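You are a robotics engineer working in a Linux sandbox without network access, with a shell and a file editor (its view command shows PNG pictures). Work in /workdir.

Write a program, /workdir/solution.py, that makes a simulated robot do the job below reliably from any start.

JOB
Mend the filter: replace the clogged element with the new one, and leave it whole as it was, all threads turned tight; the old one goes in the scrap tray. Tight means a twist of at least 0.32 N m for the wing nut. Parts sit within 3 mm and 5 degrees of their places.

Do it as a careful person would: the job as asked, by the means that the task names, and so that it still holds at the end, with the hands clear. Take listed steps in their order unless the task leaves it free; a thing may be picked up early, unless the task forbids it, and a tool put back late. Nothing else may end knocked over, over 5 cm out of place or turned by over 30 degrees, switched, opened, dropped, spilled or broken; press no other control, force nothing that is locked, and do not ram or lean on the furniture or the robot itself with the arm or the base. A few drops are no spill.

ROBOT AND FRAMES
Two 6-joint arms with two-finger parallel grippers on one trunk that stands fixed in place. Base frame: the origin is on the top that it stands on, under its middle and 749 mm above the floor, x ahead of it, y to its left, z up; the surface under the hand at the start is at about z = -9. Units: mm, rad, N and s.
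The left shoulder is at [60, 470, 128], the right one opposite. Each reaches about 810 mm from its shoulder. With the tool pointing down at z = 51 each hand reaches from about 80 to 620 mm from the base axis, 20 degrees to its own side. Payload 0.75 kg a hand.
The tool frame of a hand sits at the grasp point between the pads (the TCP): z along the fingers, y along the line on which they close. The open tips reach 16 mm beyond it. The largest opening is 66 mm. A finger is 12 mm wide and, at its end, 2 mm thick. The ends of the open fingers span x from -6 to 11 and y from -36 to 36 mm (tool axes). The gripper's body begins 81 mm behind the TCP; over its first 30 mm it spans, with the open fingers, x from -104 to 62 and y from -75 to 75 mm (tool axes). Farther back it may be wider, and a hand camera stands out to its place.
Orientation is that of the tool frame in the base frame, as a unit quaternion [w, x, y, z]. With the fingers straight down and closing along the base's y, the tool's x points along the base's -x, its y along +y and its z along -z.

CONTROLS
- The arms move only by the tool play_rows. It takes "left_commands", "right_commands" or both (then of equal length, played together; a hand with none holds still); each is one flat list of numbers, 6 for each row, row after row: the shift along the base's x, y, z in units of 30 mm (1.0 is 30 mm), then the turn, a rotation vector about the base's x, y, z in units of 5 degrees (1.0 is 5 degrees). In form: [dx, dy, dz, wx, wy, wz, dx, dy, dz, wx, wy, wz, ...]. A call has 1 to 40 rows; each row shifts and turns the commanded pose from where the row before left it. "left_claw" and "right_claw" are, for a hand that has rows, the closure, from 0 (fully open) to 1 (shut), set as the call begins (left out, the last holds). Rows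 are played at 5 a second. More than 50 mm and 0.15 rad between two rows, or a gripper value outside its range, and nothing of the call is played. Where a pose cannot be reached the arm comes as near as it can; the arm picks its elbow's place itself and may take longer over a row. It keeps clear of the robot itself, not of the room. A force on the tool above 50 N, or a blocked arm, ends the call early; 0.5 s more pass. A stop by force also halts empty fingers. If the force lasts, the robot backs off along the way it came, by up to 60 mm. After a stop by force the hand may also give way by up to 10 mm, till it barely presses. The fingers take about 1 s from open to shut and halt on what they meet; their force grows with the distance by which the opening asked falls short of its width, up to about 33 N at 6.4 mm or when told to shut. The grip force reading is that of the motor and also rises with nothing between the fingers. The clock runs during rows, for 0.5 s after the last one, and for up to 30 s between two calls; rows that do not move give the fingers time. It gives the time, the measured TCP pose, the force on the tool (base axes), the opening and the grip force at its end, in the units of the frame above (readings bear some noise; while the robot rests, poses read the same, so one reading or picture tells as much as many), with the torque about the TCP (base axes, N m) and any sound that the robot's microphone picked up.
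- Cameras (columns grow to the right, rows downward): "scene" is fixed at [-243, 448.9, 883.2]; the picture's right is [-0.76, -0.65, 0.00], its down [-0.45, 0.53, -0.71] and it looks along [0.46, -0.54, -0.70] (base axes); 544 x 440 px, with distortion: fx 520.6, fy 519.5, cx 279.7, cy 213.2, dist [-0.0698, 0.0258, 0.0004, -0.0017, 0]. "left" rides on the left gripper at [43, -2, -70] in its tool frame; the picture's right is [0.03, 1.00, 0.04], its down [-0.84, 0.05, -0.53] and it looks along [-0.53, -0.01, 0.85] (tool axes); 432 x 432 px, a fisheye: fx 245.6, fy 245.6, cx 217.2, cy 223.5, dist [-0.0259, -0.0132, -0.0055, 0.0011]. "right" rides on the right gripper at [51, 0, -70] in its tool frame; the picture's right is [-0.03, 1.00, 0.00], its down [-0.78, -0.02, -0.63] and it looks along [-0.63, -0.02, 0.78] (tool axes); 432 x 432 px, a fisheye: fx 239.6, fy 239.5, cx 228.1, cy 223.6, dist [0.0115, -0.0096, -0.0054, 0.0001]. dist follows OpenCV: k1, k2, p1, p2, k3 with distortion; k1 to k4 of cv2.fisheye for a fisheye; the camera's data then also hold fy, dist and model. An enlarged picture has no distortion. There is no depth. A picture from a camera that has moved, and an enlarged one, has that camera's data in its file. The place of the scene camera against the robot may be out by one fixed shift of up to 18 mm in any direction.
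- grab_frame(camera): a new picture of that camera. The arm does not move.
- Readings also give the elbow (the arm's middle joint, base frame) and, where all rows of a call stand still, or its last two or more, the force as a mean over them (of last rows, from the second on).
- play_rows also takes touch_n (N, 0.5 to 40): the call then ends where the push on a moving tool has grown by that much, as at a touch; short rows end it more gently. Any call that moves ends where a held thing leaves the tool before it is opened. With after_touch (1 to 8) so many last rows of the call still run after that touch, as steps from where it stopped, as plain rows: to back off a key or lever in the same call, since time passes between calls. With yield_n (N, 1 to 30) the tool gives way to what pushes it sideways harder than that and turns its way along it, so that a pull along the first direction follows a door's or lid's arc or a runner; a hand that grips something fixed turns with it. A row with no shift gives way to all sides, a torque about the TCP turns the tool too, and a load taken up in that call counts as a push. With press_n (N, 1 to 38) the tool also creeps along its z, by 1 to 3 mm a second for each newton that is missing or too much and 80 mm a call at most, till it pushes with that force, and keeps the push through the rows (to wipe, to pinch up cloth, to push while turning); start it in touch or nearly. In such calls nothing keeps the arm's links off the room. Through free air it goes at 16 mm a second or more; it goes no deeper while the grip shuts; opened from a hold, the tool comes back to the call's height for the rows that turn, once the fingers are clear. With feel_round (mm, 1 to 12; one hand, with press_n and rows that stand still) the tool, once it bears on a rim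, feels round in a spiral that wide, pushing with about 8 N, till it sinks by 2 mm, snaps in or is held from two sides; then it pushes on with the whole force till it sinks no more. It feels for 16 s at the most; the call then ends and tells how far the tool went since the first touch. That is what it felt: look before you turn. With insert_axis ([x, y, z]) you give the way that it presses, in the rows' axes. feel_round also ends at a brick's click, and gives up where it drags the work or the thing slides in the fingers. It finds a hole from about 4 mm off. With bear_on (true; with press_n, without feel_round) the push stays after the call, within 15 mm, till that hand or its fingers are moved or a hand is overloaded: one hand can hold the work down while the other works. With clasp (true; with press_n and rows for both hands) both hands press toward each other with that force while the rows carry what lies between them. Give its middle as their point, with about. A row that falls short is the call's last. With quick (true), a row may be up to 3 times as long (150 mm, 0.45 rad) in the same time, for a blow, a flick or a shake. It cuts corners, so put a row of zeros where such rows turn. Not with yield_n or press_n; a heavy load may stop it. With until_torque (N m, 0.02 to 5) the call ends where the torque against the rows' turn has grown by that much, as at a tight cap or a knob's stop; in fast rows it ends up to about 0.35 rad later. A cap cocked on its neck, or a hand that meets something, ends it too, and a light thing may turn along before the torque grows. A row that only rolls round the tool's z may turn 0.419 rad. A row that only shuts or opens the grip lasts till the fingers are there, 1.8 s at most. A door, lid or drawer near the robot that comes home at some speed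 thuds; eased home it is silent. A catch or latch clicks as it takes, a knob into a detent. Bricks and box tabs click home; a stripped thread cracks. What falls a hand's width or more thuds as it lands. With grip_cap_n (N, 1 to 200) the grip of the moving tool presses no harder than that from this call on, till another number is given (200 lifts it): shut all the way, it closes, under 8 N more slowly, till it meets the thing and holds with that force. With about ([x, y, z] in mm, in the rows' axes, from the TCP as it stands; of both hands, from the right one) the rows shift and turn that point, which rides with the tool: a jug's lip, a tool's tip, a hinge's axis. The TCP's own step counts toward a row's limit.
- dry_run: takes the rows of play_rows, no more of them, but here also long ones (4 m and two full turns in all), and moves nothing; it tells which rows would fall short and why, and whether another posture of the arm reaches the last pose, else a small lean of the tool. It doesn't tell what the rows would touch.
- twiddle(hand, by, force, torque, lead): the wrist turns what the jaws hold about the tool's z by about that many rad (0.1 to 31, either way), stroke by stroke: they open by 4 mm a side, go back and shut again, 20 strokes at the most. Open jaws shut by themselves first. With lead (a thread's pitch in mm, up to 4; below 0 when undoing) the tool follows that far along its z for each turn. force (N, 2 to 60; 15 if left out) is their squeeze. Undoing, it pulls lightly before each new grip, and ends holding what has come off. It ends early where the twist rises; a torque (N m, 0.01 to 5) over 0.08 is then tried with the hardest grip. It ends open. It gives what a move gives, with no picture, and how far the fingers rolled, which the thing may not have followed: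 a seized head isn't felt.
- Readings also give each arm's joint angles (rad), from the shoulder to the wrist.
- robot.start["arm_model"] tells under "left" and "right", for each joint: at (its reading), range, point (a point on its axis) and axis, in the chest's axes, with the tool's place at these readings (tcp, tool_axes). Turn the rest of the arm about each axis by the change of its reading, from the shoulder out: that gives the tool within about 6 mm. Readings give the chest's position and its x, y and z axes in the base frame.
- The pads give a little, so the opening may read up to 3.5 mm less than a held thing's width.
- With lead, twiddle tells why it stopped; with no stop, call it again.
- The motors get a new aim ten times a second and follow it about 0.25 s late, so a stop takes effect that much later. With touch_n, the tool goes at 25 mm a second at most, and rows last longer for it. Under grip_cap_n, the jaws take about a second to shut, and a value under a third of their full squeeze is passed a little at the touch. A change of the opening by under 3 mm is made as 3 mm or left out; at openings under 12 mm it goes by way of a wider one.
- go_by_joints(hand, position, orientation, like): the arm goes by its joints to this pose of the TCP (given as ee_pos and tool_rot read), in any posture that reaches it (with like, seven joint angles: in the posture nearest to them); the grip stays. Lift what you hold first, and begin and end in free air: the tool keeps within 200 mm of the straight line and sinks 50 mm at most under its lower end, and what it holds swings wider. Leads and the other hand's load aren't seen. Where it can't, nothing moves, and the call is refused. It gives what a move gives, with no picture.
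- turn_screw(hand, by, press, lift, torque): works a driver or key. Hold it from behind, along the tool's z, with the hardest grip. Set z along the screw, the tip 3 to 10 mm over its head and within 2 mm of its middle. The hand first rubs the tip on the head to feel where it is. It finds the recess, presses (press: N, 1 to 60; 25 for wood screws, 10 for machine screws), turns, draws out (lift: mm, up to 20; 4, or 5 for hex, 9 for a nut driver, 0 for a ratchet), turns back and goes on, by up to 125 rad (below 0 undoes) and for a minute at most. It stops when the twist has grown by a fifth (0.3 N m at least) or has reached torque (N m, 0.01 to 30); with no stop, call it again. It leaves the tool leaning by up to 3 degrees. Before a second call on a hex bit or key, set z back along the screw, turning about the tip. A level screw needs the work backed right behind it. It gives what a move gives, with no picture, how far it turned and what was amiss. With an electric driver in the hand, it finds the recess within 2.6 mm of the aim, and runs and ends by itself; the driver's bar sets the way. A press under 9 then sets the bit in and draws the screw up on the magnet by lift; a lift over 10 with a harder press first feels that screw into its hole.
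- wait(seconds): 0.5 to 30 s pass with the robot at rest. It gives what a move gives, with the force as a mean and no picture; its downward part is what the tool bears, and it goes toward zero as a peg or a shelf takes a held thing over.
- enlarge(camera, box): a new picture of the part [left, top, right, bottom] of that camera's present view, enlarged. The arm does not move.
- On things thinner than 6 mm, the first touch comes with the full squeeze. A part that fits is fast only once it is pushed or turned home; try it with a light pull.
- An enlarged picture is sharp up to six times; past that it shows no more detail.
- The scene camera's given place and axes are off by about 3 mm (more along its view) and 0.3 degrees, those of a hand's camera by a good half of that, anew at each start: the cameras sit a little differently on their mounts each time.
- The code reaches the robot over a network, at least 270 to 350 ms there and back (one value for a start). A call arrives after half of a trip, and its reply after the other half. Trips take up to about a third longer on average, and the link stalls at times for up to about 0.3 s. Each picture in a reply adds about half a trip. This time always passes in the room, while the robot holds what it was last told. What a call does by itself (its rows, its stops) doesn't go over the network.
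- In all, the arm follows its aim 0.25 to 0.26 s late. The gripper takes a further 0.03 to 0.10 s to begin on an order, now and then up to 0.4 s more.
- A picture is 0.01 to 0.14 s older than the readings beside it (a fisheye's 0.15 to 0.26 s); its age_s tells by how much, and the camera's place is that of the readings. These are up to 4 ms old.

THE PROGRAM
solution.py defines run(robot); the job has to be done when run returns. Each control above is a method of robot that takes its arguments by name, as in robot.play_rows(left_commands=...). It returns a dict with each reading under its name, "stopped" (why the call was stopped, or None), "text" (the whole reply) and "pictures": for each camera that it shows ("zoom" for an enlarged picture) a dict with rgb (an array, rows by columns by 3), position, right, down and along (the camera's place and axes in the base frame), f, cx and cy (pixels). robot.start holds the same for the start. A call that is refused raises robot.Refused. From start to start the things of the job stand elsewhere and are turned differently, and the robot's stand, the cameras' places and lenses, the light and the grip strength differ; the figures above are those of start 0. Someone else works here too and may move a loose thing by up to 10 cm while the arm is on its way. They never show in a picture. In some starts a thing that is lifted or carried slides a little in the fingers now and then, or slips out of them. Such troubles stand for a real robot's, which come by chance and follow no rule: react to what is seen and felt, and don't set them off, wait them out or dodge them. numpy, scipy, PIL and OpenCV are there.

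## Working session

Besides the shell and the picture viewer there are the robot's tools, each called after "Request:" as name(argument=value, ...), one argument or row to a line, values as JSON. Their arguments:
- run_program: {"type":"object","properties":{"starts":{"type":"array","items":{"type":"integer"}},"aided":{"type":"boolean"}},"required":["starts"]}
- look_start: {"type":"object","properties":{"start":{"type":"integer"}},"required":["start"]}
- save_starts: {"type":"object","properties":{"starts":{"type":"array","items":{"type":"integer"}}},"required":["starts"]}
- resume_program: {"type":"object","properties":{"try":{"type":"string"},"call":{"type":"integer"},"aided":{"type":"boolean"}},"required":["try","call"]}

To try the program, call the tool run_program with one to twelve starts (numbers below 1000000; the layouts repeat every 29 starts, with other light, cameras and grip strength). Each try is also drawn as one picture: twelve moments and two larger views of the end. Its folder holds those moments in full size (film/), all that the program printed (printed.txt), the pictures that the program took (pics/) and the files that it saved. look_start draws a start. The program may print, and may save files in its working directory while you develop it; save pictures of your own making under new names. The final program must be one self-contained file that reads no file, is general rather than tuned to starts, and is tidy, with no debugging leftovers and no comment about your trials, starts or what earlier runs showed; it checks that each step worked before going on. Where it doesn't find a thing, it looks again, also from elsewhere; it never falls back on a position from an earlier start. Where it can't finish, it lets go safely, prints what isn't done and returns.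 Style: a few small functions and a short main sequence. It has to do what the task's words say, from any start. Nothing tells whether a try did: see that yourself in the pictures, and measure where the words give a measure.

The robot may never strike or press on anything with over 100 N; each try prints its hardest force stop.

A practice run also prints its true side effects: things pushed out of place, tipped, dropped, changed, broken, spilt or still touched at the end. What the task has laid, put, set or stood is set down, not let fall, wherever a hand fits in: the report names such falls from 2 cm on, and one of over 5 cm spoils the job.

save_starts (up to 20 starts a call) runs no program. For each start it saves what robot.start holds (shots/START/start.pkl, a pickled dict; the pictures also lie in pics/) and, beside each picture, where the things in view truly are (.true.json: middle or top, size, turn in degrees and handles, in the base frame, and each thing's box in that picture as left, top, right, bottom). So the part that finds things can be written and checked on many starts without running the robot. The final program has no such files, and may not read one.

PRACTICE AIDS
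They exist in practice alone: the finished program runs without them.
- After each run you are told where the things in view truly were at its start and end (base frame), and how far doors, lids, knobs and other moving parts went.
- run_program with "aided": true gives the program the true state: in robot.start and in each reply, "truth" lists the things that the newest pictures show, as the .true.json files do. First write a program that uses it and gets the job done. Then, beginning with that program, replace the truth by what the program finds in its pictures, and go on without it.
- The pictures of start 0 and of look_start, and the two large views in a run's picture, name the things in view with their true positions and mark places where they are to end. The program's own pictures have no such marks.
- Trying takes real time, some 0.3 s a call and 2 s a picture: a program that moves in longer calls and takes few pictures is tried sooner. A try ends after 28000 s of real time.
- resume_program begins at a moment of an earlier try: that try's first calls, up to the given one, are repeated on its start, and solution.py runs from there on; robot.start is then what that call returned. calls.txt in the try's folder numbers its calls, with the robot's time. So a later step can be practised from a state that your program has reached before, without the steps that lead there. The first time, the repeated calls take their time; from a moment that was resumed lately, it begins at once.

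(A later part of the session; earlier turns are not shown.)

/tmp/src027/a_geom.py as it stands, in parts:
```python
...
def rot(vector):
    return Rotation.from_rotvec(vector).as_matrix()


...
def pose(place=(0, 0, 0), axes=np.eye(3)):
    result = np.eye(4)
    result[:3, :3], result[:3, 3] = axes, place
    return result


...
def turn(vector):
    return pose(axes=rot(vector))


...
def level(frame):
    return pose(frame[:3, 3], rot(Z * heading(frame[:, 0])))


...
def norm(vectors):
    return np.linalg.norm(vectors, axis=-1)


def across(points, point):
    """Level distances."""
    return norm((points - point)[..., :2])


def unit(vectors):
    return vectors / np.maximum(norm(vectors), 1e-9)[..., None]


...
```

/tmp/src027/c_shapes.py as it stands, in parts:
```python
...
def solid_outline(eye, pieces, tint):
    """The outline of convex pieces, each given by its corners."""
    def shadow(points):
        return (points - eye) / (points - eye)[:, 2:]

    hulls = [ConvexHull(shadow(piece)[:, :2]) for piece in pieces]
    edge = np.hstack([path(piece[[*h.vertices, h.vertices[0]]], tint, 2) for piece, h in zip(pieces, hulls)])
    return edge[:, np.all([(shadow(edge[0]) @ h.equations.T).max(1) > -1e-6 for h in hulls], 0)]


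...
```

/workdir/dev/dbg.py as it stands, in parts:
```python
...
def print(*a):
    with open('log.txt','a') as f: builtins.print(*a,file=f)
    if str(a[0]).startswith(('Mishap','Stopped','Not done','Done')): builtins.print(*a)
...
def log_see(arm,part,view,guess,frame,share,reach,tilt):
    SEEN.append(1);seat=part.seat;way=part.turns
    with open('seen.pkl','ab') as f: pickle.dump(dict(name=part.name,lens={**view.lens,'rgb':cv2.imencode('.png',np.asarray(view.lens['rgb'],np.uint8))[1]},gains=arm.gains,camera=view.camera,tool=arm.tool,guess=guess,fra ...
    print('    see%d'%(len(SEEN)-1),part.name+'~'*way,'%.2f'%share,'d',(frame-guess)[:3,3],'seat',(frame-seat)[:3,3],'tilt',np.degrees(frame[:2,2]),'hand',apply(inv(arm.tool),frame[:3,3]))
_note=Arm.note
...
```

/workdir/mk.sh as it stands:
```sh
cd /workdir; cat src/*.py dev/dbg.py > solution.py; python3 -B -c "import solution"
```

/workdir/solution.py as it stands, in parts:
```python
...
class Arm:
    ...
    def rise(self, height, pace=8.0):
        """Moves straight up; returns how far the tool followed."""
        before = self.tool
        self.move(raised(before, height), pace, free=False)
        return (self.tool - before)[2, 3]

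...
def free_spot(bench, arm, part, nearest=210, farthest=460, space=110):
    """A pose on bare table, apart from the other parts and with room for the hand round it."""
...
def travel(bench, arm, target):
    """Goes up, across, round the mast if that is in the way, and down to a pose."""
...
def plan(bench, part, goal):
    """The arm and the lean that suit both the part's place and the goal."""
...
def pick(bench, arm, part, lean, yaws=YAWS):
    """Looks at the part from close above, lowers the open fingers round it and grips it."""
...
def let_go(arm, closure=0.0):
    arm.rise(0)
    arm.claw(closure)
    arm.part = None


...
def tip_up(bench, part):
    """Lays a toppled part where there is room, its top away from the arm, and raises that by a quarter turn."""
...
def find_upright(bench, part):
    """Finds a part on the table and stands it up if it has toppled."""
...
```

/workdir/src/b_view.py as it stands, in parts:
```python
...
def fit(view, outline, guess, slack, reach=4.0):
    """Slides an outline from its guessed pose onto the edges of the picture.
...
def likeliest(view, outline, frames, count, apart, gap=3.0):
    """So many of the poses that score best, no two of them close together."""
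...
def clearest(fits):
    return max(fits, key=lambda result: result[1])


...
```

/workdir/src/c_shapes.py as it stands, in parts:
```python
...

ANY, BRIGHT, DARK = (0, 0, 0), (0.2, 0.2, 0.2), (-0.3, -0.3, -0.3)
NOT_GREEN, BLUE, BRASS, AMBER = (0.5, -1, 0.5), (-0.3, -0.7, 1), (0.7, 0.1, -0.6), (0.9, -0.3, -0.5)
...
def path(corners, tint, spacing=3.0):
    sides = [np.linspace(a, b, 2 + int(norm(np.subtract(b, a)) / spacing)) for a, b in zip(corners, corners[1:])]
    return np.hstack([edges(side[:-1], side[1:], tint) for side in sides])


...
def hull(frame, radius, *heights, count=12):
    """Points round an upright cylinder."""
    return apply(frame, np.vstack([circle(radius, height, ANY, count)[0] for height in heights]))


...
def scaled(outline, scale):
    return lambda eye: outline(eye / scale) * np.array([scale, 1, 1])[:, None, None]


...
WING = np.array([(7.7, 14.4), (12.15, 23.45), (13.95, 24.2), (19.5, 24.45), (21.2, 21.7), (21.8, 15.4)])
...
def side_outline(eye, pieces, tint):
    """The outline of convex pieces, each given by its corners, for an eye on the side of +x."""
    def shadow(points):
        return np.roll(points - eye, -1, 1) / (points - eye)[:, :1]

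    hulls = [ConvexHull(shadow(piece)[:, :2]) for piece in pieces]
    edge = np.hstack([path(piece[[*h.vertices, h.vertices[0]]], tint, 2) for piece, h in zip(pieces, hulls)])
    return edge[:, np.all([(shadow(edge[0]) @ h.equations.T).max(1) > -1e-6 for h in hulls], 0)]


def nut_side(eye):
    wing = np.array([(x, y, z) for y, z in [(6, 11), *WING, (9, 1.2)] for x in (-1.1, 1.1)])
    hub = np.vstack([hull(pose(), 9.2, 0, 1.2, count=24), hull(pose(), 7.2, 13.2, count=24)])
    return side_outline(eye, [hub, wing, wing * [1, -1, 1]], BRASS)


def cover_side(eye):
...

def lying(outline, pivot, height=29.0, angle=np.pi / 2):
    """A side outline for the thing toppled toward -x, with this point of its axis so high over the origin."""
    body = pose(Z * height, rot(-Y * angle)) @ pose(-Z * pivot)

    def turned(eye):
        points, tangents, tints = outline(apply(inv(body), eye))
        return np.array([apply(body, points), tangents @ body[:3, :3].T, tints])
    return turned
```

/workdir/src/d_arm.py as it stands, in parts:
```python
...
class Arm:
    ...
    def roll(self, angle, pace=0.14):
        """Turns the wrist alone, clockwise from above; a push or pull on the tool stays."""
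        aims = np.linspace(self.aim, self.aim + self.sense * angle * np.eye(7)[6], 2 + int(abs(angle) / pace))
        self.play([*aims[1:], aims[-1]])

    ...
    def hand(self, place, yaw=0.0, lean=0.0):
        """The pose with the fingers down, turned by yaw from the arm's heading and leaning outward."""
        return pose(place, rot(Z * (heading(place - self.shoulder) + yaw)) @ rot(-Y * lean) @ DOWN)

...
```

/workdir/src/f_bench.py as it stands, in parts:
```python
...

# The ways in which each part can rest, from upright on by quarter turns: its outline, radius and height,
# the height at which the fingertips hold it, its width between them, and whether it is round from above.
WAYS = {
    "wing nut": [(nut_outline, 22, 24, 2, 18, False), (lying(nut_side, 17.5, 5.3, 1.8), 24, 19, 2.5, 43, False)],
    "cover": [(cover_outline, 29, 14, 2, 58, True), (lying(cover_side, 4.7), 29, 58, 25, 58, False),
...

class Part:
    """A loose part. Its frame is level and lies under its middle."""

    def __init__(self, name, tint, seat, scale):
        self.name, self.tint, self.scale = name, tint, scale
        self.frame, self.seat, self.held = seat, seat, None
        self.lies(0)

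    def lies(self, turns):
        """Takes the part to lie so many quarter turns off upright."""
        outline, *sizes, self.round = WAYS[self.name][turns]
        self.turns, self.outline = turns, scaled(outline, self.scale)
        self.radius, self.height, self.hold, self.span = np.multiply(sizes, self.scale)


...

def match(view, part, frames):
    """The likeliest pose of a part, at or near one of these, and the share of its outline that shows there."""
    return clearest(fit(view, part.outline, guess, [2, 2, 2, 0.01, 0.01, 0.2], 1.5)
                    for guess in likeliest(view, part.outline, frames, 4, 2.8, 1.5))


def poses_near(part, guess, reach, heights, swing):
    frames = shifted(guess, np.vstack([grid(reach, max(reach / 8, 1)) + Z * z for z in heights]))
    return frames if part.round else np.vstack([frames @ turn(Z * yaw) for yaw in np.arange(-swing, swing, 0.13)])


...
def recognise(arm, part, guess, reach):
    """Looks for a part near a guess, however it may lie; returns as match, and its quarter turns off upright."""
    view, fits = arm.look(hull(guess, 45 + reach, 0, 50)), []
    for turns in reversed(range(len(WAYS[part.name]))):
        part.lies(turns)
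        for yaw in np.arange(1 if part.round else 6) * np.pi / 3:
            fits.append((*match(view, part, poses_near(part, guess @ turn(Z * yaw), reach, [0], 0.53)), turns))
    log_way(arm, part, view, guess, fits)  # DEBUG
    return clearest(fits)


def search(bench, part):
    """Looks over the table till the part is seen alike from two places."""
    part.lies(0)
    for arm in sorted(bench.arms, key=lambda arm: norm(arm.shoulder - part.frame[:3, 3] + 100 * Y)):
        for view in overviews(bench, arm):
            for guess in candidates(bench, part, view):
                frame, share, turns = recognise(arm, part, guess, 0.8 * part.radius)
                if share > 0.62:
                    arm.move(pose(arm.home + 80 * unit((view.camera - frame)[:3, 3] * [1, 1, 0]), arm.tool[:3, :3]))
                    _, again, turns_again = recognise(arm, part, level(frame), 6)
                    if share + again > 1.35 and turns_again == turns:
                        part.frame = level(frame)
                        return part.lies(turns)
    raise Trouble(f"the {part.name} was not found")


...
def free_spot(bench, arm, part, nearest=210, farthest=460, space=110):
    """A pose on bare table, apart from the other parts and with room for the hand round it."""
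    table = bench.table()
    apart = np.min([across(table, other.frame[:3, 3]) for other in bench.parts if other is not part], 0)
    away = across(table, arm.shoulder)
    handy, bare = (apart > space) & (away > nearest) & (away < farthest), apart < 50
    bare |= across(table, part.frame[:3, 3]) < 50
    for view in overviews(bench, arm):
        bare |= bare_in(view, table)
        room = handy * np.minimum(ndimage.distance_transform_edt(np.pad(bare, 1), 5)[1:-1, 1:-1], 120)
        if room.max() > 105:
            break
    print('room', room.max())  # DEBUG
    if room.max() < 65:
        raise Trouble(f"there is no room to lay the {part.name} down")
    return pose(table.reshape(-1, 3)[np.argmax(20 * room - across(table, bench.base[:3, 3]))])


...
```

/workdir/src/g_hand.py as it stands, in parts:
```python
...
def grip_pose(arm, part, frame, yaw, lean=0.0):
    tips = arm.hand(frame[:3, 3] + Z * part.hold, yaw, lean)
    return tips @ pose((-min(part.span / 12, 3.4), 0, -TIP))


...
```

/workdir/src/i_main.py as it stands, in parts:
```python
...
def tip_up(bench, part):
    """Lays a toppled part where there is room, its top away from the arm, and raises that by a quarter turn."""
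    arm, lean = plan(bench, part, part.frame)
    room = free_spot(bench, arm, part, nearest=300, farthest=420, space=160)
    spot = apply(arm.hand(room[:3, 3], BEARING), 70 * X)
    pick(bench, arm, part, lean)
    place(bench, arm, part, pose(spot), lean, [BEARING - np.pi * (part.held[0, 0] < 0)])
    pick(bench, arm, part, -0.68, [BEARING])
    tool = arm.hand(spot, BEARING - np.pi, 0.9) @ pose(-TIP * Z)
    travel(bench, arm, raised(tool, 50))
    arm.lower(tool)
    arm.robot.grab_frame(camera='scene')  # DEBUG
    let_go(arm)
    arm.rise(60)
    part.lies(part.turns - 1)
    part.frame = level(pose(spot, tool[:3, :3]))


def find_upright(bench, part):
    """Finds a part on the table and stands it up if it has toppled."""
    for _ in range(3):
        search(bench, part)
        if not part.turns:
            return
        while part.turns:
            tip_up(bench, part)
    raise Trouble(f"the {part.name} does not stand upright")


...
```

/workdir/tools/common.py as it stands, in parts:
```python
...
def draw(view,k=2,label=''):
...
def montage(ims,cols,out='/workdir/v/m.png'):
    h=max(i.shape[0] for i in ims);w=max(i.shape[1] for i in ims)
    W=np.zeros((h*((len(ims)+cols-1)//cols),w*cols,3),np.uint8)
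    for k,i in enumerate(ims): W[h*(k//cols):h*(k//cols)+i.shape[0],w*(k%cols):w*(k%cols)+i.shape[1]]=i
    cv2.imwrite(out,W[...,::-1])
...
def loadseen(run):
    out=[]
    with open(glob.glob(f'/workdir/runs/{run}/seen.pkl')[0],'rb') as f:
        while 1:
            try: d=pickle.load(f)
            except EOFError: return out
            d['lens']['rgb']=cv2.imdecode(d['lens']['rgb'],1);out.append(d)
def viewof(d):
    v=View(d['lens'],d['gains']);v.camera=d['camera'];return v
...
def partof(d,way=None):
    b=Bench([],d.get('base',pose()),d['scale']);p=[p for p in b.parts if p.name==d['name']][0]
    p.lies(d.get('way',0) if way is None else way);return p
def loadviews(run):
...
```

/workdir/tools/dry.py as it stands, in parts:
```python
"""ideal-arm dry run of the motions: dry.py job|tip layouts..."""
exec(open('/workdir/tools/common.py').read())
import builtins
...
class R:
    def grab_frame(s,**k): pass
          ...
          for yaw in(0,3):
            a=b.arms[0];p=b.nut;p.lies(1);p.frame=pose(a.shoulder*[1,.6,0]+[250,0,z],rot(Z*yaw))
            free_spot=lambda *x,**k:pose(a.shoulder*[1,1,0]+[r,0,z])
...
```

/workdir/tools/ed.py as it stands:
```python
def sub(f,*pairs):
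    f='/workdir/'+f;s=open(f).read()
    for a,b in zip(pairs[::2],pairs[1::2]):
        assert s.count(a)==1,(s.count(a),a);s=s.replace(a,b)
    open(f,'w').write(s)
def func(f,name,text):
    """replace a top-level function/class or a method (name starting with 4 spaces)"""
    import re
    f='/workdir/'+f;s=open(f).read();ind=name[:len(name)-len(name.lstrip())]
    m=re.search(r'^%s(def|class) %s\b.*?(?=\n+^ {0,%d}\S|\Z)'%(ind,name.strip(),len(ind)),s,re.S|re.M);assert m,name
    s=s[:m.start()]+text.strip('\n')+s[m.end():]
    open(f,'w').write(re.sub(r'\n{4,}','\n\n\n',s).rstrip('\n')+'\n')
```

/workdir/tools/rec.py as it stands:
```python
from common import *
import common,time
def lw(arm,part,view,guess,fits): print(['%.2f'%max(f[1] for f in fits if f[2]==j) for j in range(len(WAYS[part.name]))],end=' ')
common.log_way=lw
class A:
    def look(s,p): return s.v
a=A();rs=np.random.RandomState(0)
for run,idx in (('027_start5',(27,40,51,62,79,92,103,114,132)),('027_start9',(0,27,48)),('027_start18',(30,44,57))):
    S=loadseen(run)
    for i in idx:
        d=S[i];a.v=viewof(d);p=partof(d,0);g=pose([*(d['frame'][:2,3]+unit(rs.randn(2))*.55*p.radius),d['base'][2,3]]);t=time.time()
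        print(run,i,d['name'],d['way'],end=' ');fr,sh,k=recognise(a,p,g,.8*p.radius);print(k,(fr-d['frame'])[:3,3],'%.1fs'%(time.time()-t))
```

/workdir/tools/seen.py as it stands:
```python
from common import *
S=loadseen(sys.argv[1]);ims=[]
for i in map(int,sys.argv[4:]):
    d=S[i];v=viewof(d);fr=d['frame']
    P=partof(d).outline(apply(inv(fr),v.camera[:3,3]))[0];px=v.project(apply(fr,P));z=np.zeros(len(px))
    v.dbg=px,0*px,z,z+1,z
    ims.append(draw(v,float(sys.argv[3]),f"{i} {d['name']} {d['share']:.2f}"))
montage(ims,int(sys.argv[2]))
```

View /workdir/v/m.png

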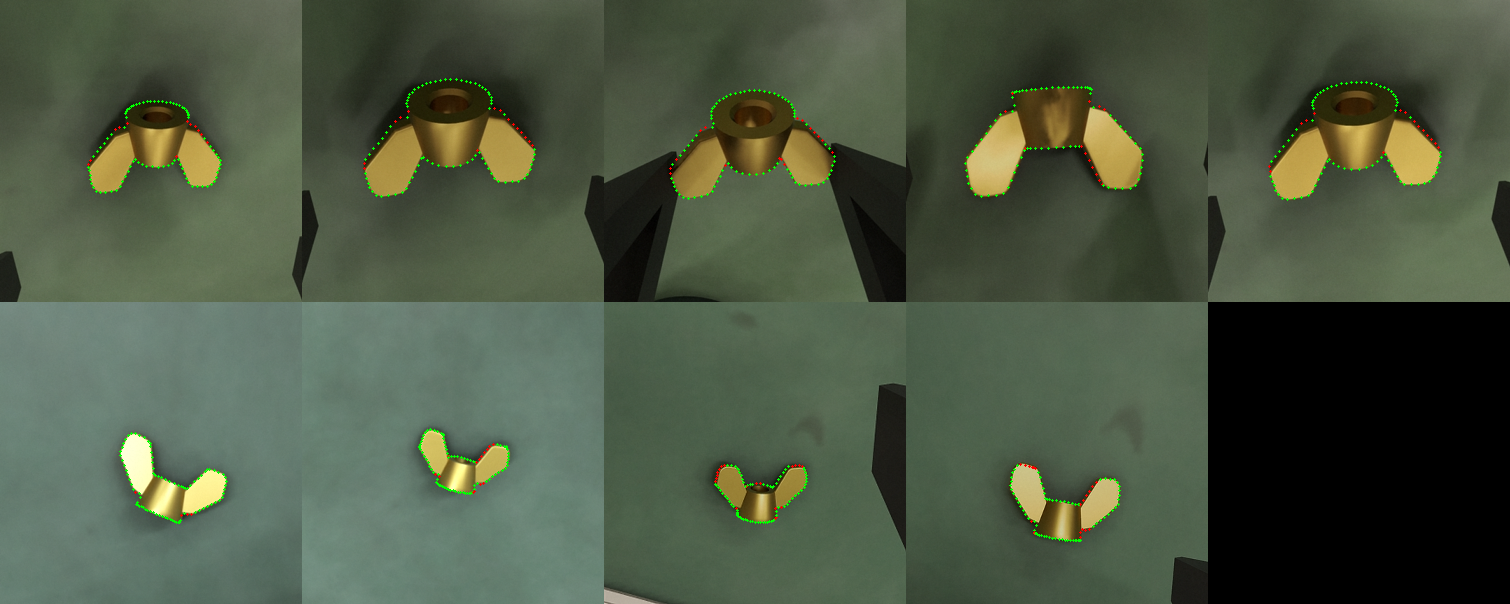

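```bash
cd /workdir/tools && grep -n "TRUTH" ../runs/028_start26/log.txt; grep -A8 "TRUTH upset wing" ../runs/028_start26/log.txt | head -12| cut -c1-150; grep "see.*wing nut" ../runs/028_start26/log.txt | sed -n 20,110p | awk '$4>0.45' | cut -c1-130
```

```text
64:TRUTH upset wing nut [('wing nut', [181.0, -202.0, 11.0], 50)]
TRUTH upset wing nut [('wing nut', [181.0, -202.0, 11.0], 50)]
    see29 wing nut~ 0.35 d [-10.8   2.9   0. ] seat [  -4.7  -51.6 -130.2] tilt [-0.1  0. ] hand [-93.8 290.5 325.9]
    ways ['0.28', '0.35']
    see30 wing nut 0.31 d [ 2.6  2.9 -0. ] seat [   3.7 -196.6 -130.3] tilt [0.2 0.2] hand [-24.3 162.9 326.9]
    ways ['0.31', '0.26']
    see31 wing nut~ 0.49 d [-10.2   4.9  -0.8] seat [  50.9 -324.6 -131.1] tilt [ 0.1 -0.1] hand [  3.3  29.3 328.2]
    ways ['0.35', '0.49']
    see32 wing nut~ 0.27 d [ 8.9 -2.8  0. ] seat [ 285.  -277.3 -130.2] tilt [-0.   0.1] hand [-220.4  -54.3  324.9]
    ways ['0.19', '0.27']
    see31 wing nut~ 0.49 d [-10.2   4.9  -0.8] seat [  50.9 -324.6 -131.1] tilt [ 0.1 -0.1] hand [  3.3  29.3 328.2]
    see57 wing nut~ 0.60 d [13.9 -5.2  1.1] seat [ 240.  -174.7 -129.2] tilt [-0.  0.] hand [147.1 187.2 333.4]
    see64 wing nut~ 0.53 d [ 6.1 15.6  0.4] seat [ 372.2  571.1 -129.8] tilt [-0.2  0. ] hand [-142.1  340.6  331.5]
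    see115 wing nut~ 0.47 d [-17.8  -0.8   2.3] seat [  43.3 -320.3 -128. ] tilt [ 0.2 -0.1] hand [ 30.3 -23.9 326.1]
    see118 wing nut~ 0.57 d [14.5 -5.   1.4] seat [ 240.6 -174.5 -128.8] tilt [ 0. -0.] hand [150.3 190.  325.3]
```

```bash
cd /workdir/tools && python3 seen.py 028_start26 5 .7 30 31 57 64 115; cp ../v/m.png /tmp/a.png; python3 seen.py 028_start27 5 .7 71 78; python3 -c "
import cv2,numpy as np
cv2.imwrite('/workdir/v/m.png',np.vstack([cv2.imread('/tmp/a.png'),cv2.imread('/workdir/v/m.png')]))"
```

```text
(no output)
```

View /workdir/v/m.png

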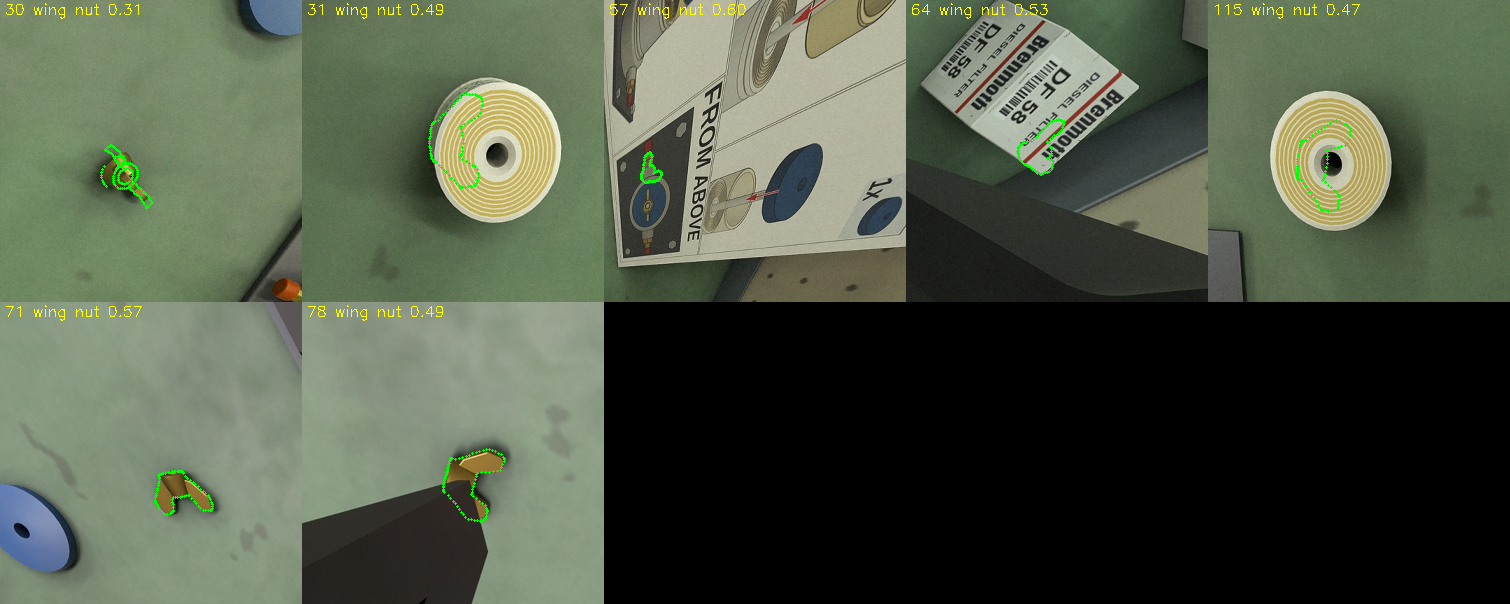

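```bash
cd /workdir && cat > /tmp/p.py <<'E'
import sys,re;sys.path.insert(0,'/workdir/tools')
from ed import *
func('src/c_shapes.py','nut_side','''
def nut_side(eye):
    wing = np.array([(x, y, z) for y, z in [(6, 11), *WING, (12, 4.6), (6, 4.2)] for x in (-1.8, 1.8)])
    hub = np.vstack([hull(pose(), 9.6, 0, count=24), hull(pose(), 7, 13.3, count=24)])
    return side_outline(eye, [hub, wing, wing * [1, -1, 1]], BRASS)
''')
s=open('src/f_bench.py').read()
a=s.index('# The ways in which');b=s.index('class Part')
s=s[:a].rstrip('\n')+'''

# The ways in which each part can rest, by its tilt in degrees: its outline, radius and height, the height
# at which the fingertips hold it, its width between them, and whether it is round from above.
WAYS = {
    "wing nut": {0: (nut_outline, 22, 24, 2, 18, False),
                 50: (lying(nut_outline, 2, 8.6, 0.87), 26, 36, 4, 18, False),
                 102: (lying(nut_side, 13, 6.6, 1.78), 22, 19, 2, 43, False)},
    "cover": {0: (cover_outline, 29, 14, 2, 58, True), 90: (lying(cover_side, 4.7), 29, 58, 25, 58, False),
              180: (cover_underside, 29, 14, 5, 58, True)},
    "sight ring": {0: (ring_outline, 29, 26, 5, 58, True), 90: (lying(ring_side, 13), 32, 58, 25, 58, False)},
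    "old element": {0: (old_outline, 29, 58, 34, 58, True), 90: (lying(element_side, 29), 41, 58, 25, 58, False)},
    "new element": {0: (new_outline, 29, 58, 34, 58, True), 90: (lying(element_side, 29), 41, 58, 25, 58, False)},
}


'''+s[b:]
open('src/f_bench.py','w').write(s)
func('src/f_bench.py','    lies','''
    def lies(self, tilt):
        outline, *sizes, self.round = WAYS[self.name][tilt]
        self.tilt, self.outline = tilt, scaled(outline, self.scale)
        self.radius, self.height, self.hold, self.span = np.multiply(sizes, self.scale)
''')
func('src/f_bench.py','match','''
def match(view, part, frames):
    """The likeliest pose of a part, at or near one of these, and the share of its outline that shows there."""
    rocking = 0.1 if part.name == "wing nut" and part.tilt else 0.01
    return clearest(fit(view, part.outline, guess, [2, 2, 2, rocking, 0.01, 0.2], 1.5)
                    for guess in likeliest(view, part.outline, frames, 4, 2.8, 1.5))
''')
sub('src/f_bench.py','and its quarter turns off upright."""','and its tilt."""',
'''    for turns in reversed(range(len(WAYS[part.name]))):
        part.lies(turns)''','''    for tilt in reversed(WAYS[part.name]):
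        part.lies(tilt)''','0.53)), turns))','0.53)), tilt))','frame, share, turns =','frame, share, tilt =','_, again, turns_again','_, again, tilt_again','turns_again == turns','tilt_again == tilt','return part.lies(turns)','return part.lies(tilt)',
'''    handy, bare = (apart > space) & (away > nearest) & (away < farthest), apart < 50
    bare |= across(table, part.frame[:3, 3]) < 50
''','''    handy = (apart > space) & (away > nearest) & (away < farthest) & (across(table, 0) > 2 * space - 60)
    bare = np.minimum(apart, across(table, part.frame[:3, 3])) < 50
''')
sub('src/g_hand.py','arm.hand(frame[:3, 3] + Z * part.hold, yaw, lean)','arm.hand(frame[:3, 3] + Z * max(part.hold, 1 + 5 * abs(lean)), yaw, lean)')
sub('src/i_main.py','and raises that by a quarter turn."""','and raises that top."""',
'BEARING - np.pi, 0.9)','BEARING - np.pi, np.radians(min(part.tilt, 90)) - 0.68)','part.lies(part.turns - 1)','part.lies(90 if part.tilt == 180 else 0)','if not part.turns','if not part.tilt','while part.turns','while part.tilt')
sub('dev/dbg.py','way=part.turns','way=part.tilt',"part.name+'~'*way","part.name+('~%d'%way if way else '')","for j in range(len(WAYS[part.name]))","for j in WAYS[part.name]")
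sub('tools/common.py',"p.lies(d.get('way',0) if way is None else way)","w=d.get('way',0) if way is None else way;p.lies(w if w not in(1,2) else 102 if p is b.nut else 90*w)")
sub('tools/rec.py',"for j in range(len(WAYS[part.name]))","for j in WAYS[part.name]",
"(('027_start5',(27,40,51,62,79,92,103,114,132)),('027_start9',(0,27,48)),('027_start18',(30,44,57)))","(('028_start26',(30,31,57,64)),('028_start27',(69,71,78)),('028_start25',(105,106,121)),('027_start5',(132,)),('027_start9',(48,)))")
sub('tools/dry.py','p.lies(1)','p.lies(102 if yaw else 50)')
E
python3 /tmp/p.py; grep -n "turns" src/*.py | cut -c1-120; cd tools; python3 rec.py; grep "see.*wing nut" ../runs/028_start26/log.txt | grep -E "seat \[ *-?[0-9]\.[0-9 ] +-(18|19|20)" | cut -c1-150 | head -5; python3 dry.py tip 5 24
```

```text
src/b_view.py:55:    Returns the pose and the share of the outline that shows there.
src/d_arm.py:158:        """Goes down to a pose or beyond it in short steps, till something bears the tool; returns the 
src/d_arm.py:174:        """Moves straight up; returns how far the tool followed."""
src/e_cal.py:25:    """The likeliest pose of the whole filter near a guess, as fit returns it."""
src/e_cal.py:36:    """Fits the arms' errors to their sightings of the filter; returns its pose, its scale and the misfi
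src/e_cal.py:71:    """Looks at the filter from several sides; returns the joints and the camera's pose against it for e
src/e_cal.py:105:    """Calibrates both arms; returns them, the filter's pose and its size against the nominal one."""
src/f_bench.py:111:    """Looks for a part near a guess, however it may lie; returns as match, and its tilt."""
src/g_hand.py:96:    """Measures how the part sits in the fingers, in which it may have slid; returns its pose."""
src/g_hand.py:132:    """Carries the held part to above the goal; returns the tool's pose, near the one given, that puts
src/h_nut.py:10:    """Brings the nearer hand over the stud; returns it and the yaw round which it has room for a half t
src/h_nut.py:23:    """Turns the open hand to about this yaw, looks at the nut and grips it low on its hub; returns the 
src/h_nut.py:47:    """Turns the nut off in half turns; ends holding it."""
src/h_nut.py:72:    """Turns the nut down the stud in half turns till it is tight on the cover."""
028_start26 30 wing nut 0 ['0.30', '0.61', '0.25'] 50 [-2.31 -5.42 -1.74] 2.7s
028_start26 31 wing nut 1 ['0.35', '0.35', '0.42'] 102 [15.08 13.91 -0.78] 2.6s
028_start26 57 wing nut 1 ['0.30', '0.40', '0.57'] 102 [-2.29 -3.22 -0.26] 2.5s
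028_start26 64 wing nut 1 ['0.27', '0.34', '0.49'] 102 [-4.15  1.31 -1.14] 2.7s
028_start27 69 wing nut 0 ['0.86', '0.52', '0.22'] 0 [-0.03  0.06  0.27] 2.9s
028_start27 71 wing nut 1 ['0.22', '0.28', '0.64'] 102 [-3.62  3.27 -0.24] 2.6s
028_start27 78 wing nut 1 ['0.20', '0.25', '0.55'] 102 [-3.81  3.09 -1.52] 2.7s
028_start25 105 wing nut 1 ['0.22', '0.26', '0.82'] 102 [ 3.35 -2.61 -1.75] 2.4s
028_start25 106 wing nut 1 ['0.33', '0.39', '0.71'] 102 [ 4.94 -4.8   1.69] 2.5s
028_start25 121 wing nut 1 ['0.23', '0.29', '0.87'] 102 [ 3.63 -3.24 -0.15] 2.6s
027_start5 132 wing nut 2 ['0.22', '0.26', '0.85'] 102 [ 2.16  0.91 -4.34] 2.5s
027_start9 48 wing nut 2 ['0.19', '0.26', '0.82'] 102 [-0.3  -0.17 -0.05] 2.5s
    see17 wing nut 0.61 d [ 0.1  0.3 -0.5] seat [   2.3 -199.   -61. ] tilt [-0.2  0.5] hand [ 1.2  0.  18. ]
    see18 wing nut 0.87 d [-1.  -0.6  1. ] seat [   0.4 -199.5 -132.4] tilt [ 0.1 -0.1] hand [ 2.7  0.1 52.7]
    see27 wing nut 0.87 d [-0.3 -0.1  0.1] seat [   0.1 -199.6 -132.3] tilt [0.2 0.2] hand [ 2.1  1.1 88.5]
    see28 wing nut 0.84 d [ 0.7  0.1 -0.2] seat [   0.8 -199.5 -132.5] tilt [0.1 0.2] hand [ 2.3 -1.2 48.2]
    see30 wing nut 0.31 d [ 2.6  2.9 -0. ] seat [   3.7 -196.6 -130.3] tilt [0.2 0.2] hand [-24.3 162.9 326.9]
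5 310 0 left j6 0.78..1.92 j5 0.34 j7 2.54 j4 2.38 err 0 lean 0.68 low 13 mast 273
5 310 3 left j6 0.78..2.02 j5 0.42 j7 2.82 j4 2.37 err 0 lean 0.89 low -10 mast 274
5 385 0 left j6 0.83..1.97 j5 0.38 j7 2.51 j4 2.20 err 0 lean 0.68 low 13 mast 273
5 385 3 left j6 0.82..2.11 j5 0.49 j7 2.72 j4 2.20 err 0 lean 0.89 low -10 mast 274
5 460 0 left j6 0.83..2.12 j5 0.43 j7 2.47 j4 2.20 err 0 lean 0.68 low 13 mast 273
5 460 3 left j6 0.82..2.20 j5 0.59 j7 2.60 j4 2.20 err 16 lean 0.89 low -10 mast 274
24 310 0 left j6 0.76..1.92 j5 0.35 j7 2.55 j4 2.39 err 0 lean 0.68 low 13 mast 272
24 310 3 left j6 0.76..2.02 j5 0.42 j7 2.83 j4 2.37 err 0 lean 0.89 low -10 mast 273
24 385 0 left j6 0.81..1.97 j5 0.38 j7 2.51 j4 2.21 err 0 lean 0.68 low 13 mast 272
24 385 3 left j6 0.81..2.11 j5 0.49 j7 2.73 j4 2.20 err 0 lean 0.89 low -10 mast 273
24 460 0 left j6 0.81..2.12 j5 0.44 j7 2.48 j4 2.21 err 0 lean 0.68 low 13 mast 272
24 460 3 left j6 0.81..2.20 j5 0.59 j7 2.60 j4 2.20 err 16 lean 0.89 low -10 mast 273
```

```bash
cd /workdir/tools && cat > /tmp/r.py <<'E'
import sys;sys.path.insert(0,'/workdir/tools')
from common import *
import common
common.log_way=lambda *a:None
class A:
    def look(s,p): return s.v
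a=A();ims=[]
def crop(v,l):
    im=draw(v,3,l);c=(v.dbg[0].mean(0)*3).astype(int);im=im[c[1]-200:c[1]+200,c[0]-200:c[0]+200].copy();cv2.putText(im,l,(4,14),0,.5,(255,255,0),1);return im
S=loadseen('028_start26');I=[i for i,d in enumerate(S[:110]) if i>28 and norm((d['frame']-S[30]['frame'])[:2,3])<25];print(I)
S2=loadseen('028_start27');J=[i for i,d in enumerate(S2[:130]) if i>70 and norm((d['frame']-S2[71]['frame'])[:2,3])<25];print(J)
for d in [S[i] for i in I[:3]]+[S2[i] for i in J[:3]]:
    a.v=viewof(d);p=partof(d,0);fr,sh,k=recognise(a,p,d['guess'],18);p.lies(k)
    f2,s2=fit(a.v,p.outline,fr,[2,2,20,.1,.1,.2],1.5);print(k,sh,s2,(f2-d['base'])[2,3],np.degrees(f2[2,:2]))
    fit(a.v,p.outline,fr,[2,2,2,.1,.01,.2],1.);ims.append(crop(a.v,'%d %.2f'%(k,sh)))
montage(ims,3)
E
python3 /tmp/r.py
```

```text
[30, 36, 41, 48, 53, 91, 98, 103, 109]
[71, 78, 83, 89, 95, 96]
50 0.6180939647967999 0.6427696709266076 -6.579801310727713 [ 0.66 -8.49]
50 0.4758712932880108 0.4674193479097807 -0.8569548594833072 [-0.21 -6.74]
50 0.6146207967904898 0.635952031649076 -8.983596088738237 [-0.3  -8.17]
102 0.6358192510919256 0.6549947738647461 -9.241238457929184 [-0.18 -8.85]
102 0.5488651219914469 0.5638041712443033 -5.526195944130394 [ 0.14 -6.25]
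102 0.6674347235566827 0.6736131352250294 -5.558422634137028 [ 0.22 -9.75]
```

View /workdir/v/m.png

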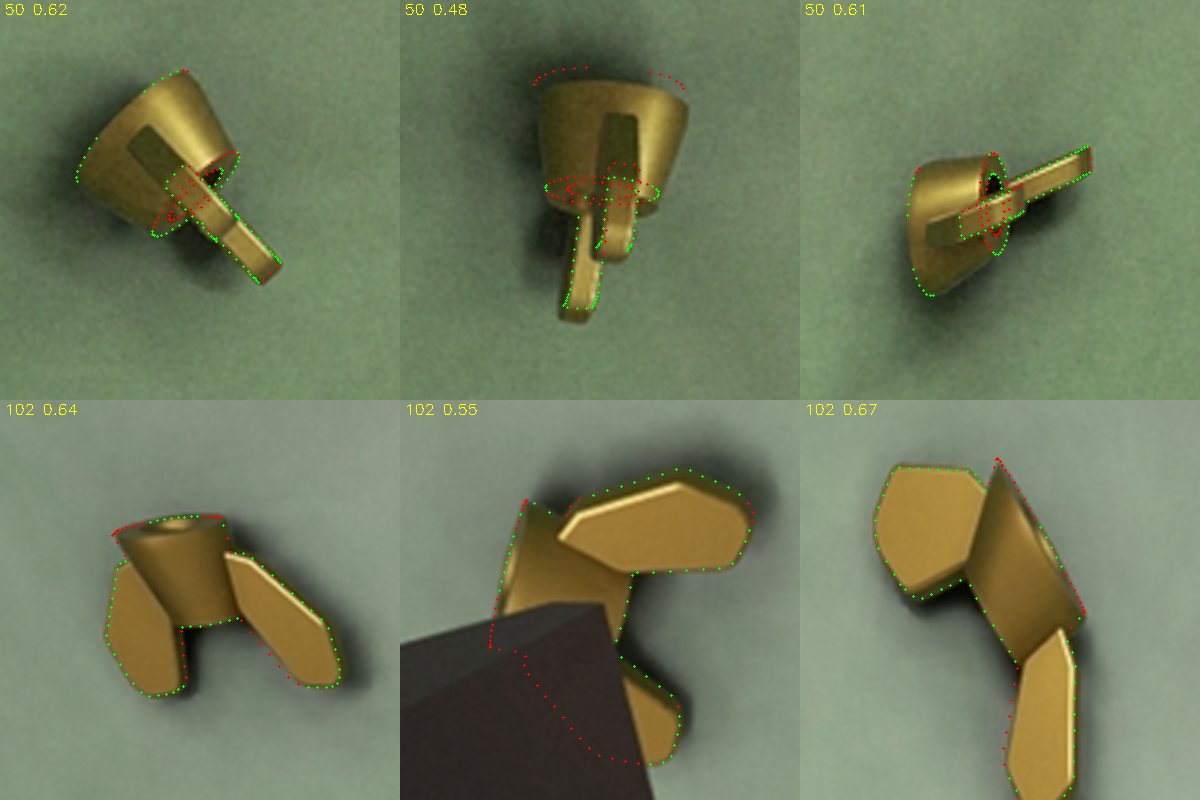

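```bash
cd /workdir && cat > /tmp/p.py <<'E'
import sys,re;sys.path.insert(0,'/workdir/tools')
from ed import *
sub('src/c_shapes.py','''each given by its corners, for an eye on the side of +x."""
    def shadow(points):
        return np.roll(points - eye, -1, 1) / (points - eye)[:, :1]
''','''each given by its corners."""
    def shadow(points):
        local = (points - eye) @ rot(unit(np.cross(Z, eye)) * np.arccos(unit(eye)[2]))
        return local / local[:, 2:]
''','height=29.0, angle=np.pi / 2):','height=29.0, angle=np.pi / 2, spin=0.0):','rot(-Y * angle)) @ pose(-Z * pivot)','rot(-Y * angle)) @ pose(-Z * pivot, rot(Z * spin))')
E
python3 /tmp/p.py; cd tools; cat > side3.py <<'E'
from common import *
def load(L):
    D=[]
    for run,idx in L:
        S=loadseen(run);D+=[S[i] for i in idx]
    return D
D=load((('028_start26',(30,36,41)),('028_start27',(71,83)),('028_start25',(108,118)),('027_start5',(135,)),('027_start9',(48,51))))
SL=[2,2,4,.1,.01,.2]
def o(g,i):
    W=np.array([(g['r1'],11),(g['r3'],23.45),(13.95,24.2),(19.5,24.45),(21.2,21.7),(g['r5'],g['z5']),(g['r6'],g['z6']),(8,g['z7'])]);wings=[np.array([(w*x,y,z) for x,z in W for y in(-g['t'],g['t'])]) for w in(-1,1)]
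    hub=np.vstack([hull(pose(),g['r0'],g['z0'],count=24),hull(pose(),g['r2'],g['z2'],count=24)]);f=lambda e:side_outline(e,[hub,*wings],BRASS)
    return lying(f,13,6.6,g['a']/20,np.pi/2) if i>2 else lying(f,2,8.6,g['b']/20)
G=dict(r1=7.4,r3=12.15,r5=21.8,z5=15.4,r6=12,z6=4.6,z7=4.2,t=1.8,r0=9.5,r2=7.,z2=13.3,a=35.6,b=17.4,z0=0)
V=[viewof(d) for d in D];F=[]
for i,(d,v) in enumerate(zip(D,V)):
    p=partof(d,50);p.outline=scaled(o(G,i),d['scale']);F.append(clearest(match(v,p,poses_near(p,level(d['frame'])@turn(Z*y),12,[0],.53)) for y in np.arange(6)*np.pi/3)[0])
def score(g,pr=0):
    s=0
    for i,(d,v,f) in enumerate(zip(D,V,F)):
        fr,sh=fit(v,scaled(o(g,i),d['scale']),f,SL,1.0);px,n,of,c,st=v.dbg;s+=np.mean(c*np.exp(-(of-st)**2/1.5))
        if pr: print('%.2f z %.1f roll %.0f pitch %.1f'%(sh,(fr-d['base'])[2,3],np.degrees(fr[2,1]),np.degrees(fr[2,0])))
    return s/len(D)
b=score(G)
for step in(.8,.4,.2,.1):
    for k in 'r1 r3 a b t z6 r6 z7 z5 r5 r0 r2 z2 z0'.split():
        for sg in(1,-1):
            while (s:=score({**G,k:G[k]+sg*step}))>b+.001: b=s;G[k]+=sg*step
score(G,1);print(b,{k:round(v,2) for k,v in G.items()});montage([draw(v,.7) for v in V],5)
E
python3 side3.py
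```

```text
0.94 z -4.0 roll -8 pitch -0.7
0.86 z -2.7 roll -13 pitch -0.4
0.92 z -3.9 roll -5 pitch -0.5
0.67 z -11.0 roll -9 pitch 0.5
0.71 z -8.4 roll -9 pitch 0.7
0.71 z 0.1 roll 8 pitch 1.2
0.86 z -1.1 roll 7 pitch 0.8
0.97 z -2.9 roll 2 pitch 0.5
0.82 z -3.7 roll -7 pitch -0.1
0.84 z -3.1 roll -5 pitch 1.4
0.7692838317031206 {'r1': 6.2, 'r3': 11.95, 'r5': 21.8, 'z5': 15.2, 'r6': 12.4, 'z6': 4.8, 'z7': 4.2, 't': 1.8, 'r0': 9.3, 'r2': 7.0, 'z2': 13.2, 'a': 35.5, 'b': 17.4, 'z0': 0}
```

```bash
cd /workdir && cat > /tmp/p.py <<'E'
import sys,re;sys.path.insert(0,'/workdir/tools')
from ed import *
func('src/c_shapes.py','nut_side','''
def nut_side(eye):
    wing = np.array([(x, y, z) for x, z in [(6.2, 11), *WING[1:], (12.4, 4.8), (8, 4.2)] for y in (-1.8, 1.8)])
    hub = np.vstack([hull(pose(), 9.3, 0, count=24), hull(pose(), 7, 13.2, count=24)])
    return side_outline(eye, [hub, wing, wing * [-1, 1, 1]], BRASS)
''')
s=open('src/f_bench.py').read()
if 'lying(nut_outline' in s:
    sub('src/f_bench.py','lying(nut_outline, 2,','lying(nut_side, 2,','13, 6.6, 1.78)','13, 6.6, 1.78, np.pi / 2)')
E
python3 /tmp/p.py; grep -n "lying(" src/*.py | cut -c1-170; python3 /tmp/r.py; cd tools; python3 rec.py
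```

```text
src/c_shapes.py:166:def lying(outline, pivot, height=29.0, angle=np.pi / 2, spin=0.0):
src/f_bench.py:11:                 50: (lying(nut_side, 2, 8.6, 0.87), 26, 36, 4, 18, False),
src/f_bench.py:12:                 102: (lying(nut_side, 13, 6.6, 1.78, np.pi / 2), 22, 19, 2, 43, False)},
src/f_bench.py:13:    "cover": {0: (cover_outline, 29, 14, 2, 58, True), 90: (lying(cover_side, 4.7), 29, 58, 25, 58, False),
src/f_bench.py:15:    "sight ring": {0: (ring_outline, 29, 26, 5, 58, True), 90: (lying(ring_side, 13), 32, 58, 25, 58, False)},
src/f_bench.py:16:    "old element": {0: (old_outline, 29, 58, 34, 58, True), 90: (lying(element_side, 29), 41, 58, 25, 58, False)},
src/f_bench.py:17:    "new element": {0: (new_outline, 29, 58, 34, 58, True), 90: (lying(element_side, 29), 41, 58, 25, 58, False)},
[30, 36, 41, 48, 53, 91, 98, 103, 109]
[71, 78, 83, 89, 95, 96]
50 0.9480278311835395 0.9566179834653253 -5.287620801075025 [-1.89 -8.46]
50 0.8228574674423427 0.8135759056939018 -4.673475662162399 [ -2.24 -12.82]
50 0.8898601939580213 0.9100790467133395 -3.9451728356307543 [-2.29 -5.21]
102 0.6116890171595982 0.6536940388012957 -7.883850589462697 [ 0.25 -9.42]
102 0.4874535722629998 0.5061368167015814 -5.845877261887611 [0.48 0.67]
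102 0.6742192499688331 0.6961614580051873 -6.27833405024576 [ 0.37 -9.6 ]
028_start26 30 wing nut 0 ['0.30', '0.94', '0.27'] 50 [-2.27 -5.58 -0.98] 2.8s
028_start26 31 wing nut 1 ['0.35', '0.45', '0.44'] 50 [10.93 -4.9   0.06] 2.8s
028_start26 57 wing nut 1 ['0.30', '0.46', '0.55'] 102 [-2.55 -3.28 -0.28] 2.8s
028_start26 64 wing nut 1 ['0.27', '0.41', '0.51'] 102 [-4.65  0.91 -0.92] 2.6s
028_start27 69 wing nut 0 ['0.86', '0.38', '0.19'] 0 [-0.03  0.06  0.27] 3.0s
028_start27 71 wing nut 1 ['0.22', '0.34', '0.62'] 102 [-2.59  4.42  2.66] 2.7s
028_start27 78 wing nut 1 ['0.20', '0.37', '0.56'] 102 [-3.7   3.18 -1.4 ] 2.7s
028_start25 105 wing nut 1 ['0.22', '0.42', '0.83'] 102 [ 3.55 -2.92 -1.14] 2.7s
028_start25 106 wing nut 1 ['0.33', '0.55', '0.74'] 102 [ 4.47 -4.12  0.54] 2.6s
028_start25 121 wing nut 1 ['0.23', '0.40', '0.84'] 102 [ 3.73 -3.46  0.3 ] 2.7s
027_start5 132 wing nut 2 ['0.22', '0.33', '0.87'] 102 [ 1.47  0.92 -3.35] 2.7s
027_start9 48 wing nut 2 ['0.19', '0.33', '0.82'] 102 [-1.57 -1.31  2.29] 2.6s
```

View /workdir/v/m.png

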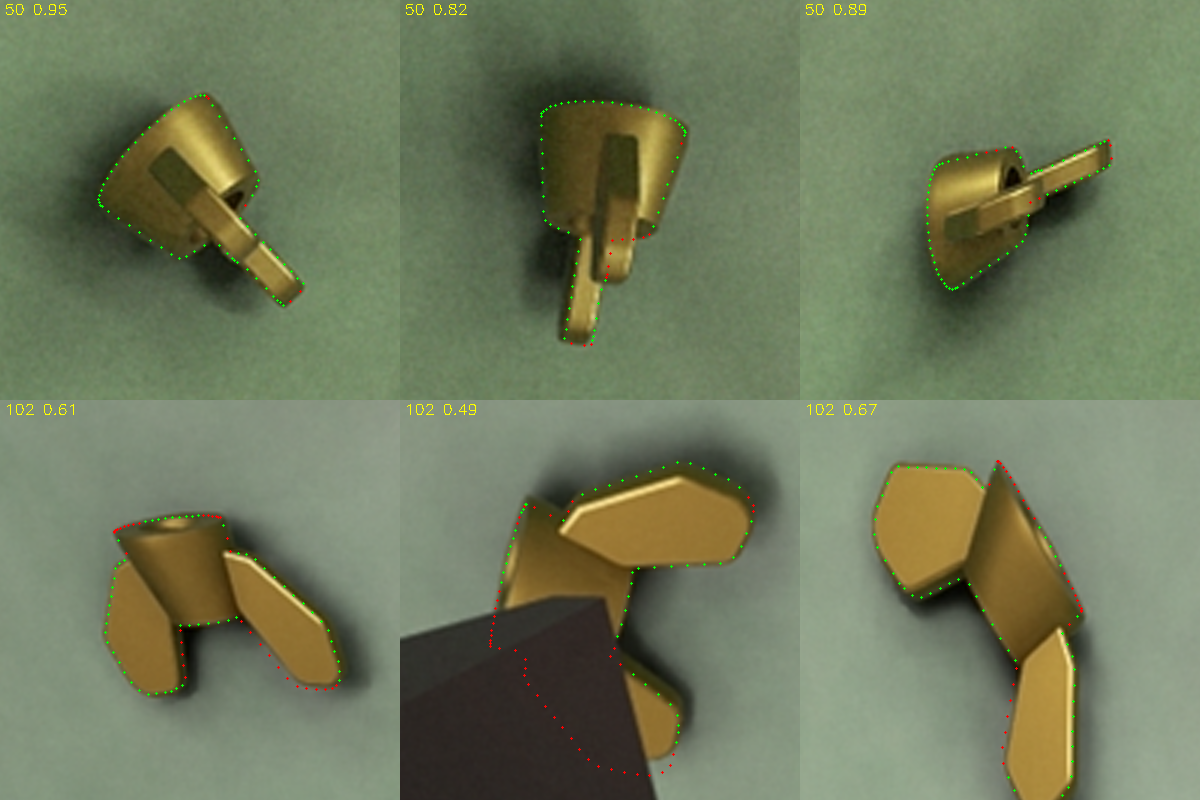

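```bash
cd /workdir && cat > /tmp/p.py <<'E'
import sys,re;sys.path.insert(0,'/workdir/tools')
from ed import *
sub('src/c_shapes.py','wing * [-1, 1, 1]], BRASS)','wing * [-1, 1, 1]], BROWN)','ANY, BRIGHT, DARK = (0, 0, 0), (0.2, 0.2, 0.2), (-0.3, -0.3, -0.3)','ANY, BRIGHT, DARK, BROWN = (0, 0, 0), (0.2, 0.2, 0.2), (-0.3, -0.3, -0.3), (0.8, -0.15, -0.65)')
E
python3 /tmp/p.py; python3 /tmp/r.py | tail -6; cd tools; python3 rec.py; cd ..; cat > dev/e10.py <<'E'
def tr(bench,part,tag):
    arm=bench.arms[0];T={}
    for c in ('scene','left','right'):
        for t in arm.robot.grab_frame(camera=c).get('truth',[]): T[t['name']]=t
    o=[(n,t.get('centre'),t['tilt']) for n,t in T.items() if t.get('tilt',0)>3];print('TRUTH',tag,part.name,o);return o
def upset(n):
    todo=[1]
    def step(bench,part):
        if todo:
            todo.pop()
            if n==0:
                arm=plan(bench,part,part.frame)[0];pick(bench,arm,part,0);was=free_spot(bench,arm,part,300,420,140)
                travel(bench,arm,arm.hand(was[:3,3]+Z*110,0.3,0)@turn(X*.65));let_go(arm);arm.rise(60)
            for k in range(n):
                t=part.tilt;part.tilt=90;tip_up(bench,part)
                part.lies(t+90)
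            tr(bench,part,'upset')
        find_upright(bench,part);tr(bench,part,'after')
    return step
STEPS=STEPS[:2]+(('x','nut',upset(0)),('x','nut',upset(0)),('x','nut',upset(0)))+STEPS[2:]
E
sh mk.sh; cat dev/e10.py >> solution.py
```

```text
50 1.0 1.0 0.07452279380480081 [ 0.17 -8.43]
50 0.875 0.875 -2.45150684835308 [-1.21 -8.46]
50 0.9726027397260274 0.9726027397260274 -1.2098224474559651 [-0.81 -5.36]
102 0.9468085106382979 0.925531914893617 -7.578925433321213 [ 1.03 -7.52]
102 0.6369476123338335 0.6508651807573107 -4.1066165017006115 [ 0.64 -6.37]
102 0.8101720617150748 0.8777166871101625 -6.42548982392361 [ 1.03 -7.97]
028_start26 30 wing nut 0 ['0.30', '1.00', '0.27'] 50 [-2.43 -5.88  0.02] 2.9s
028_start26 31 wing nut 1 ['0.35', '0.39', '0.43'] 102 [ 9.02 24.19  1.5 ] 2.9s
028_start26 57 wing nut 1 ['0.30', '0.29', '0.39'] 102 [-2.42 -3.8  -0.95] 2.8s
028_start26 64 wing nut 1 ['0.27', '0.38', '0.25'] 50 [ -2.22 -10.04  -0.54] 2.7s
028_start27 69 wing nut 0 ['0.86', '0.41', '0.23'] 0 [-0.03  0.06  0.27] 3.0s
028_start27 71 wing nut 1 ['0.22', '0.32', '0.95'] 102 [-3.42  3.65  0.39] 2.7s
028_start27 78 wing nut 1 ['0.20', '0.34', '0.64'] 102 [-3.55  3.34 -0.85] 2.7s
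028_start25 105 wing nut 1 ['0.22', '0.36', '0.87'] 102 [ 3.87 -3.45  0.19] 2.6s
028_start25 106 wing nut 1 ['0.33', '0.41', '0.93'] 102 [ 4.89 -4.76  1.64] 2.6s
028_start25 121 wing nut 1 ['0.23', '0.35', '0.93'] 102 [ 3.85 -3.69  0.96] 2.7s
027_start5 132 wing nut 2 ['0.22', '0.34', '0.96'] 102 [ 1.43  0.98 -3.  ] 2.6s
027_start9 48 wing nut 2 ['0.19', '0.32', '0.82'] 102 [-1.47 -1.25  2.42] 2.6s
```

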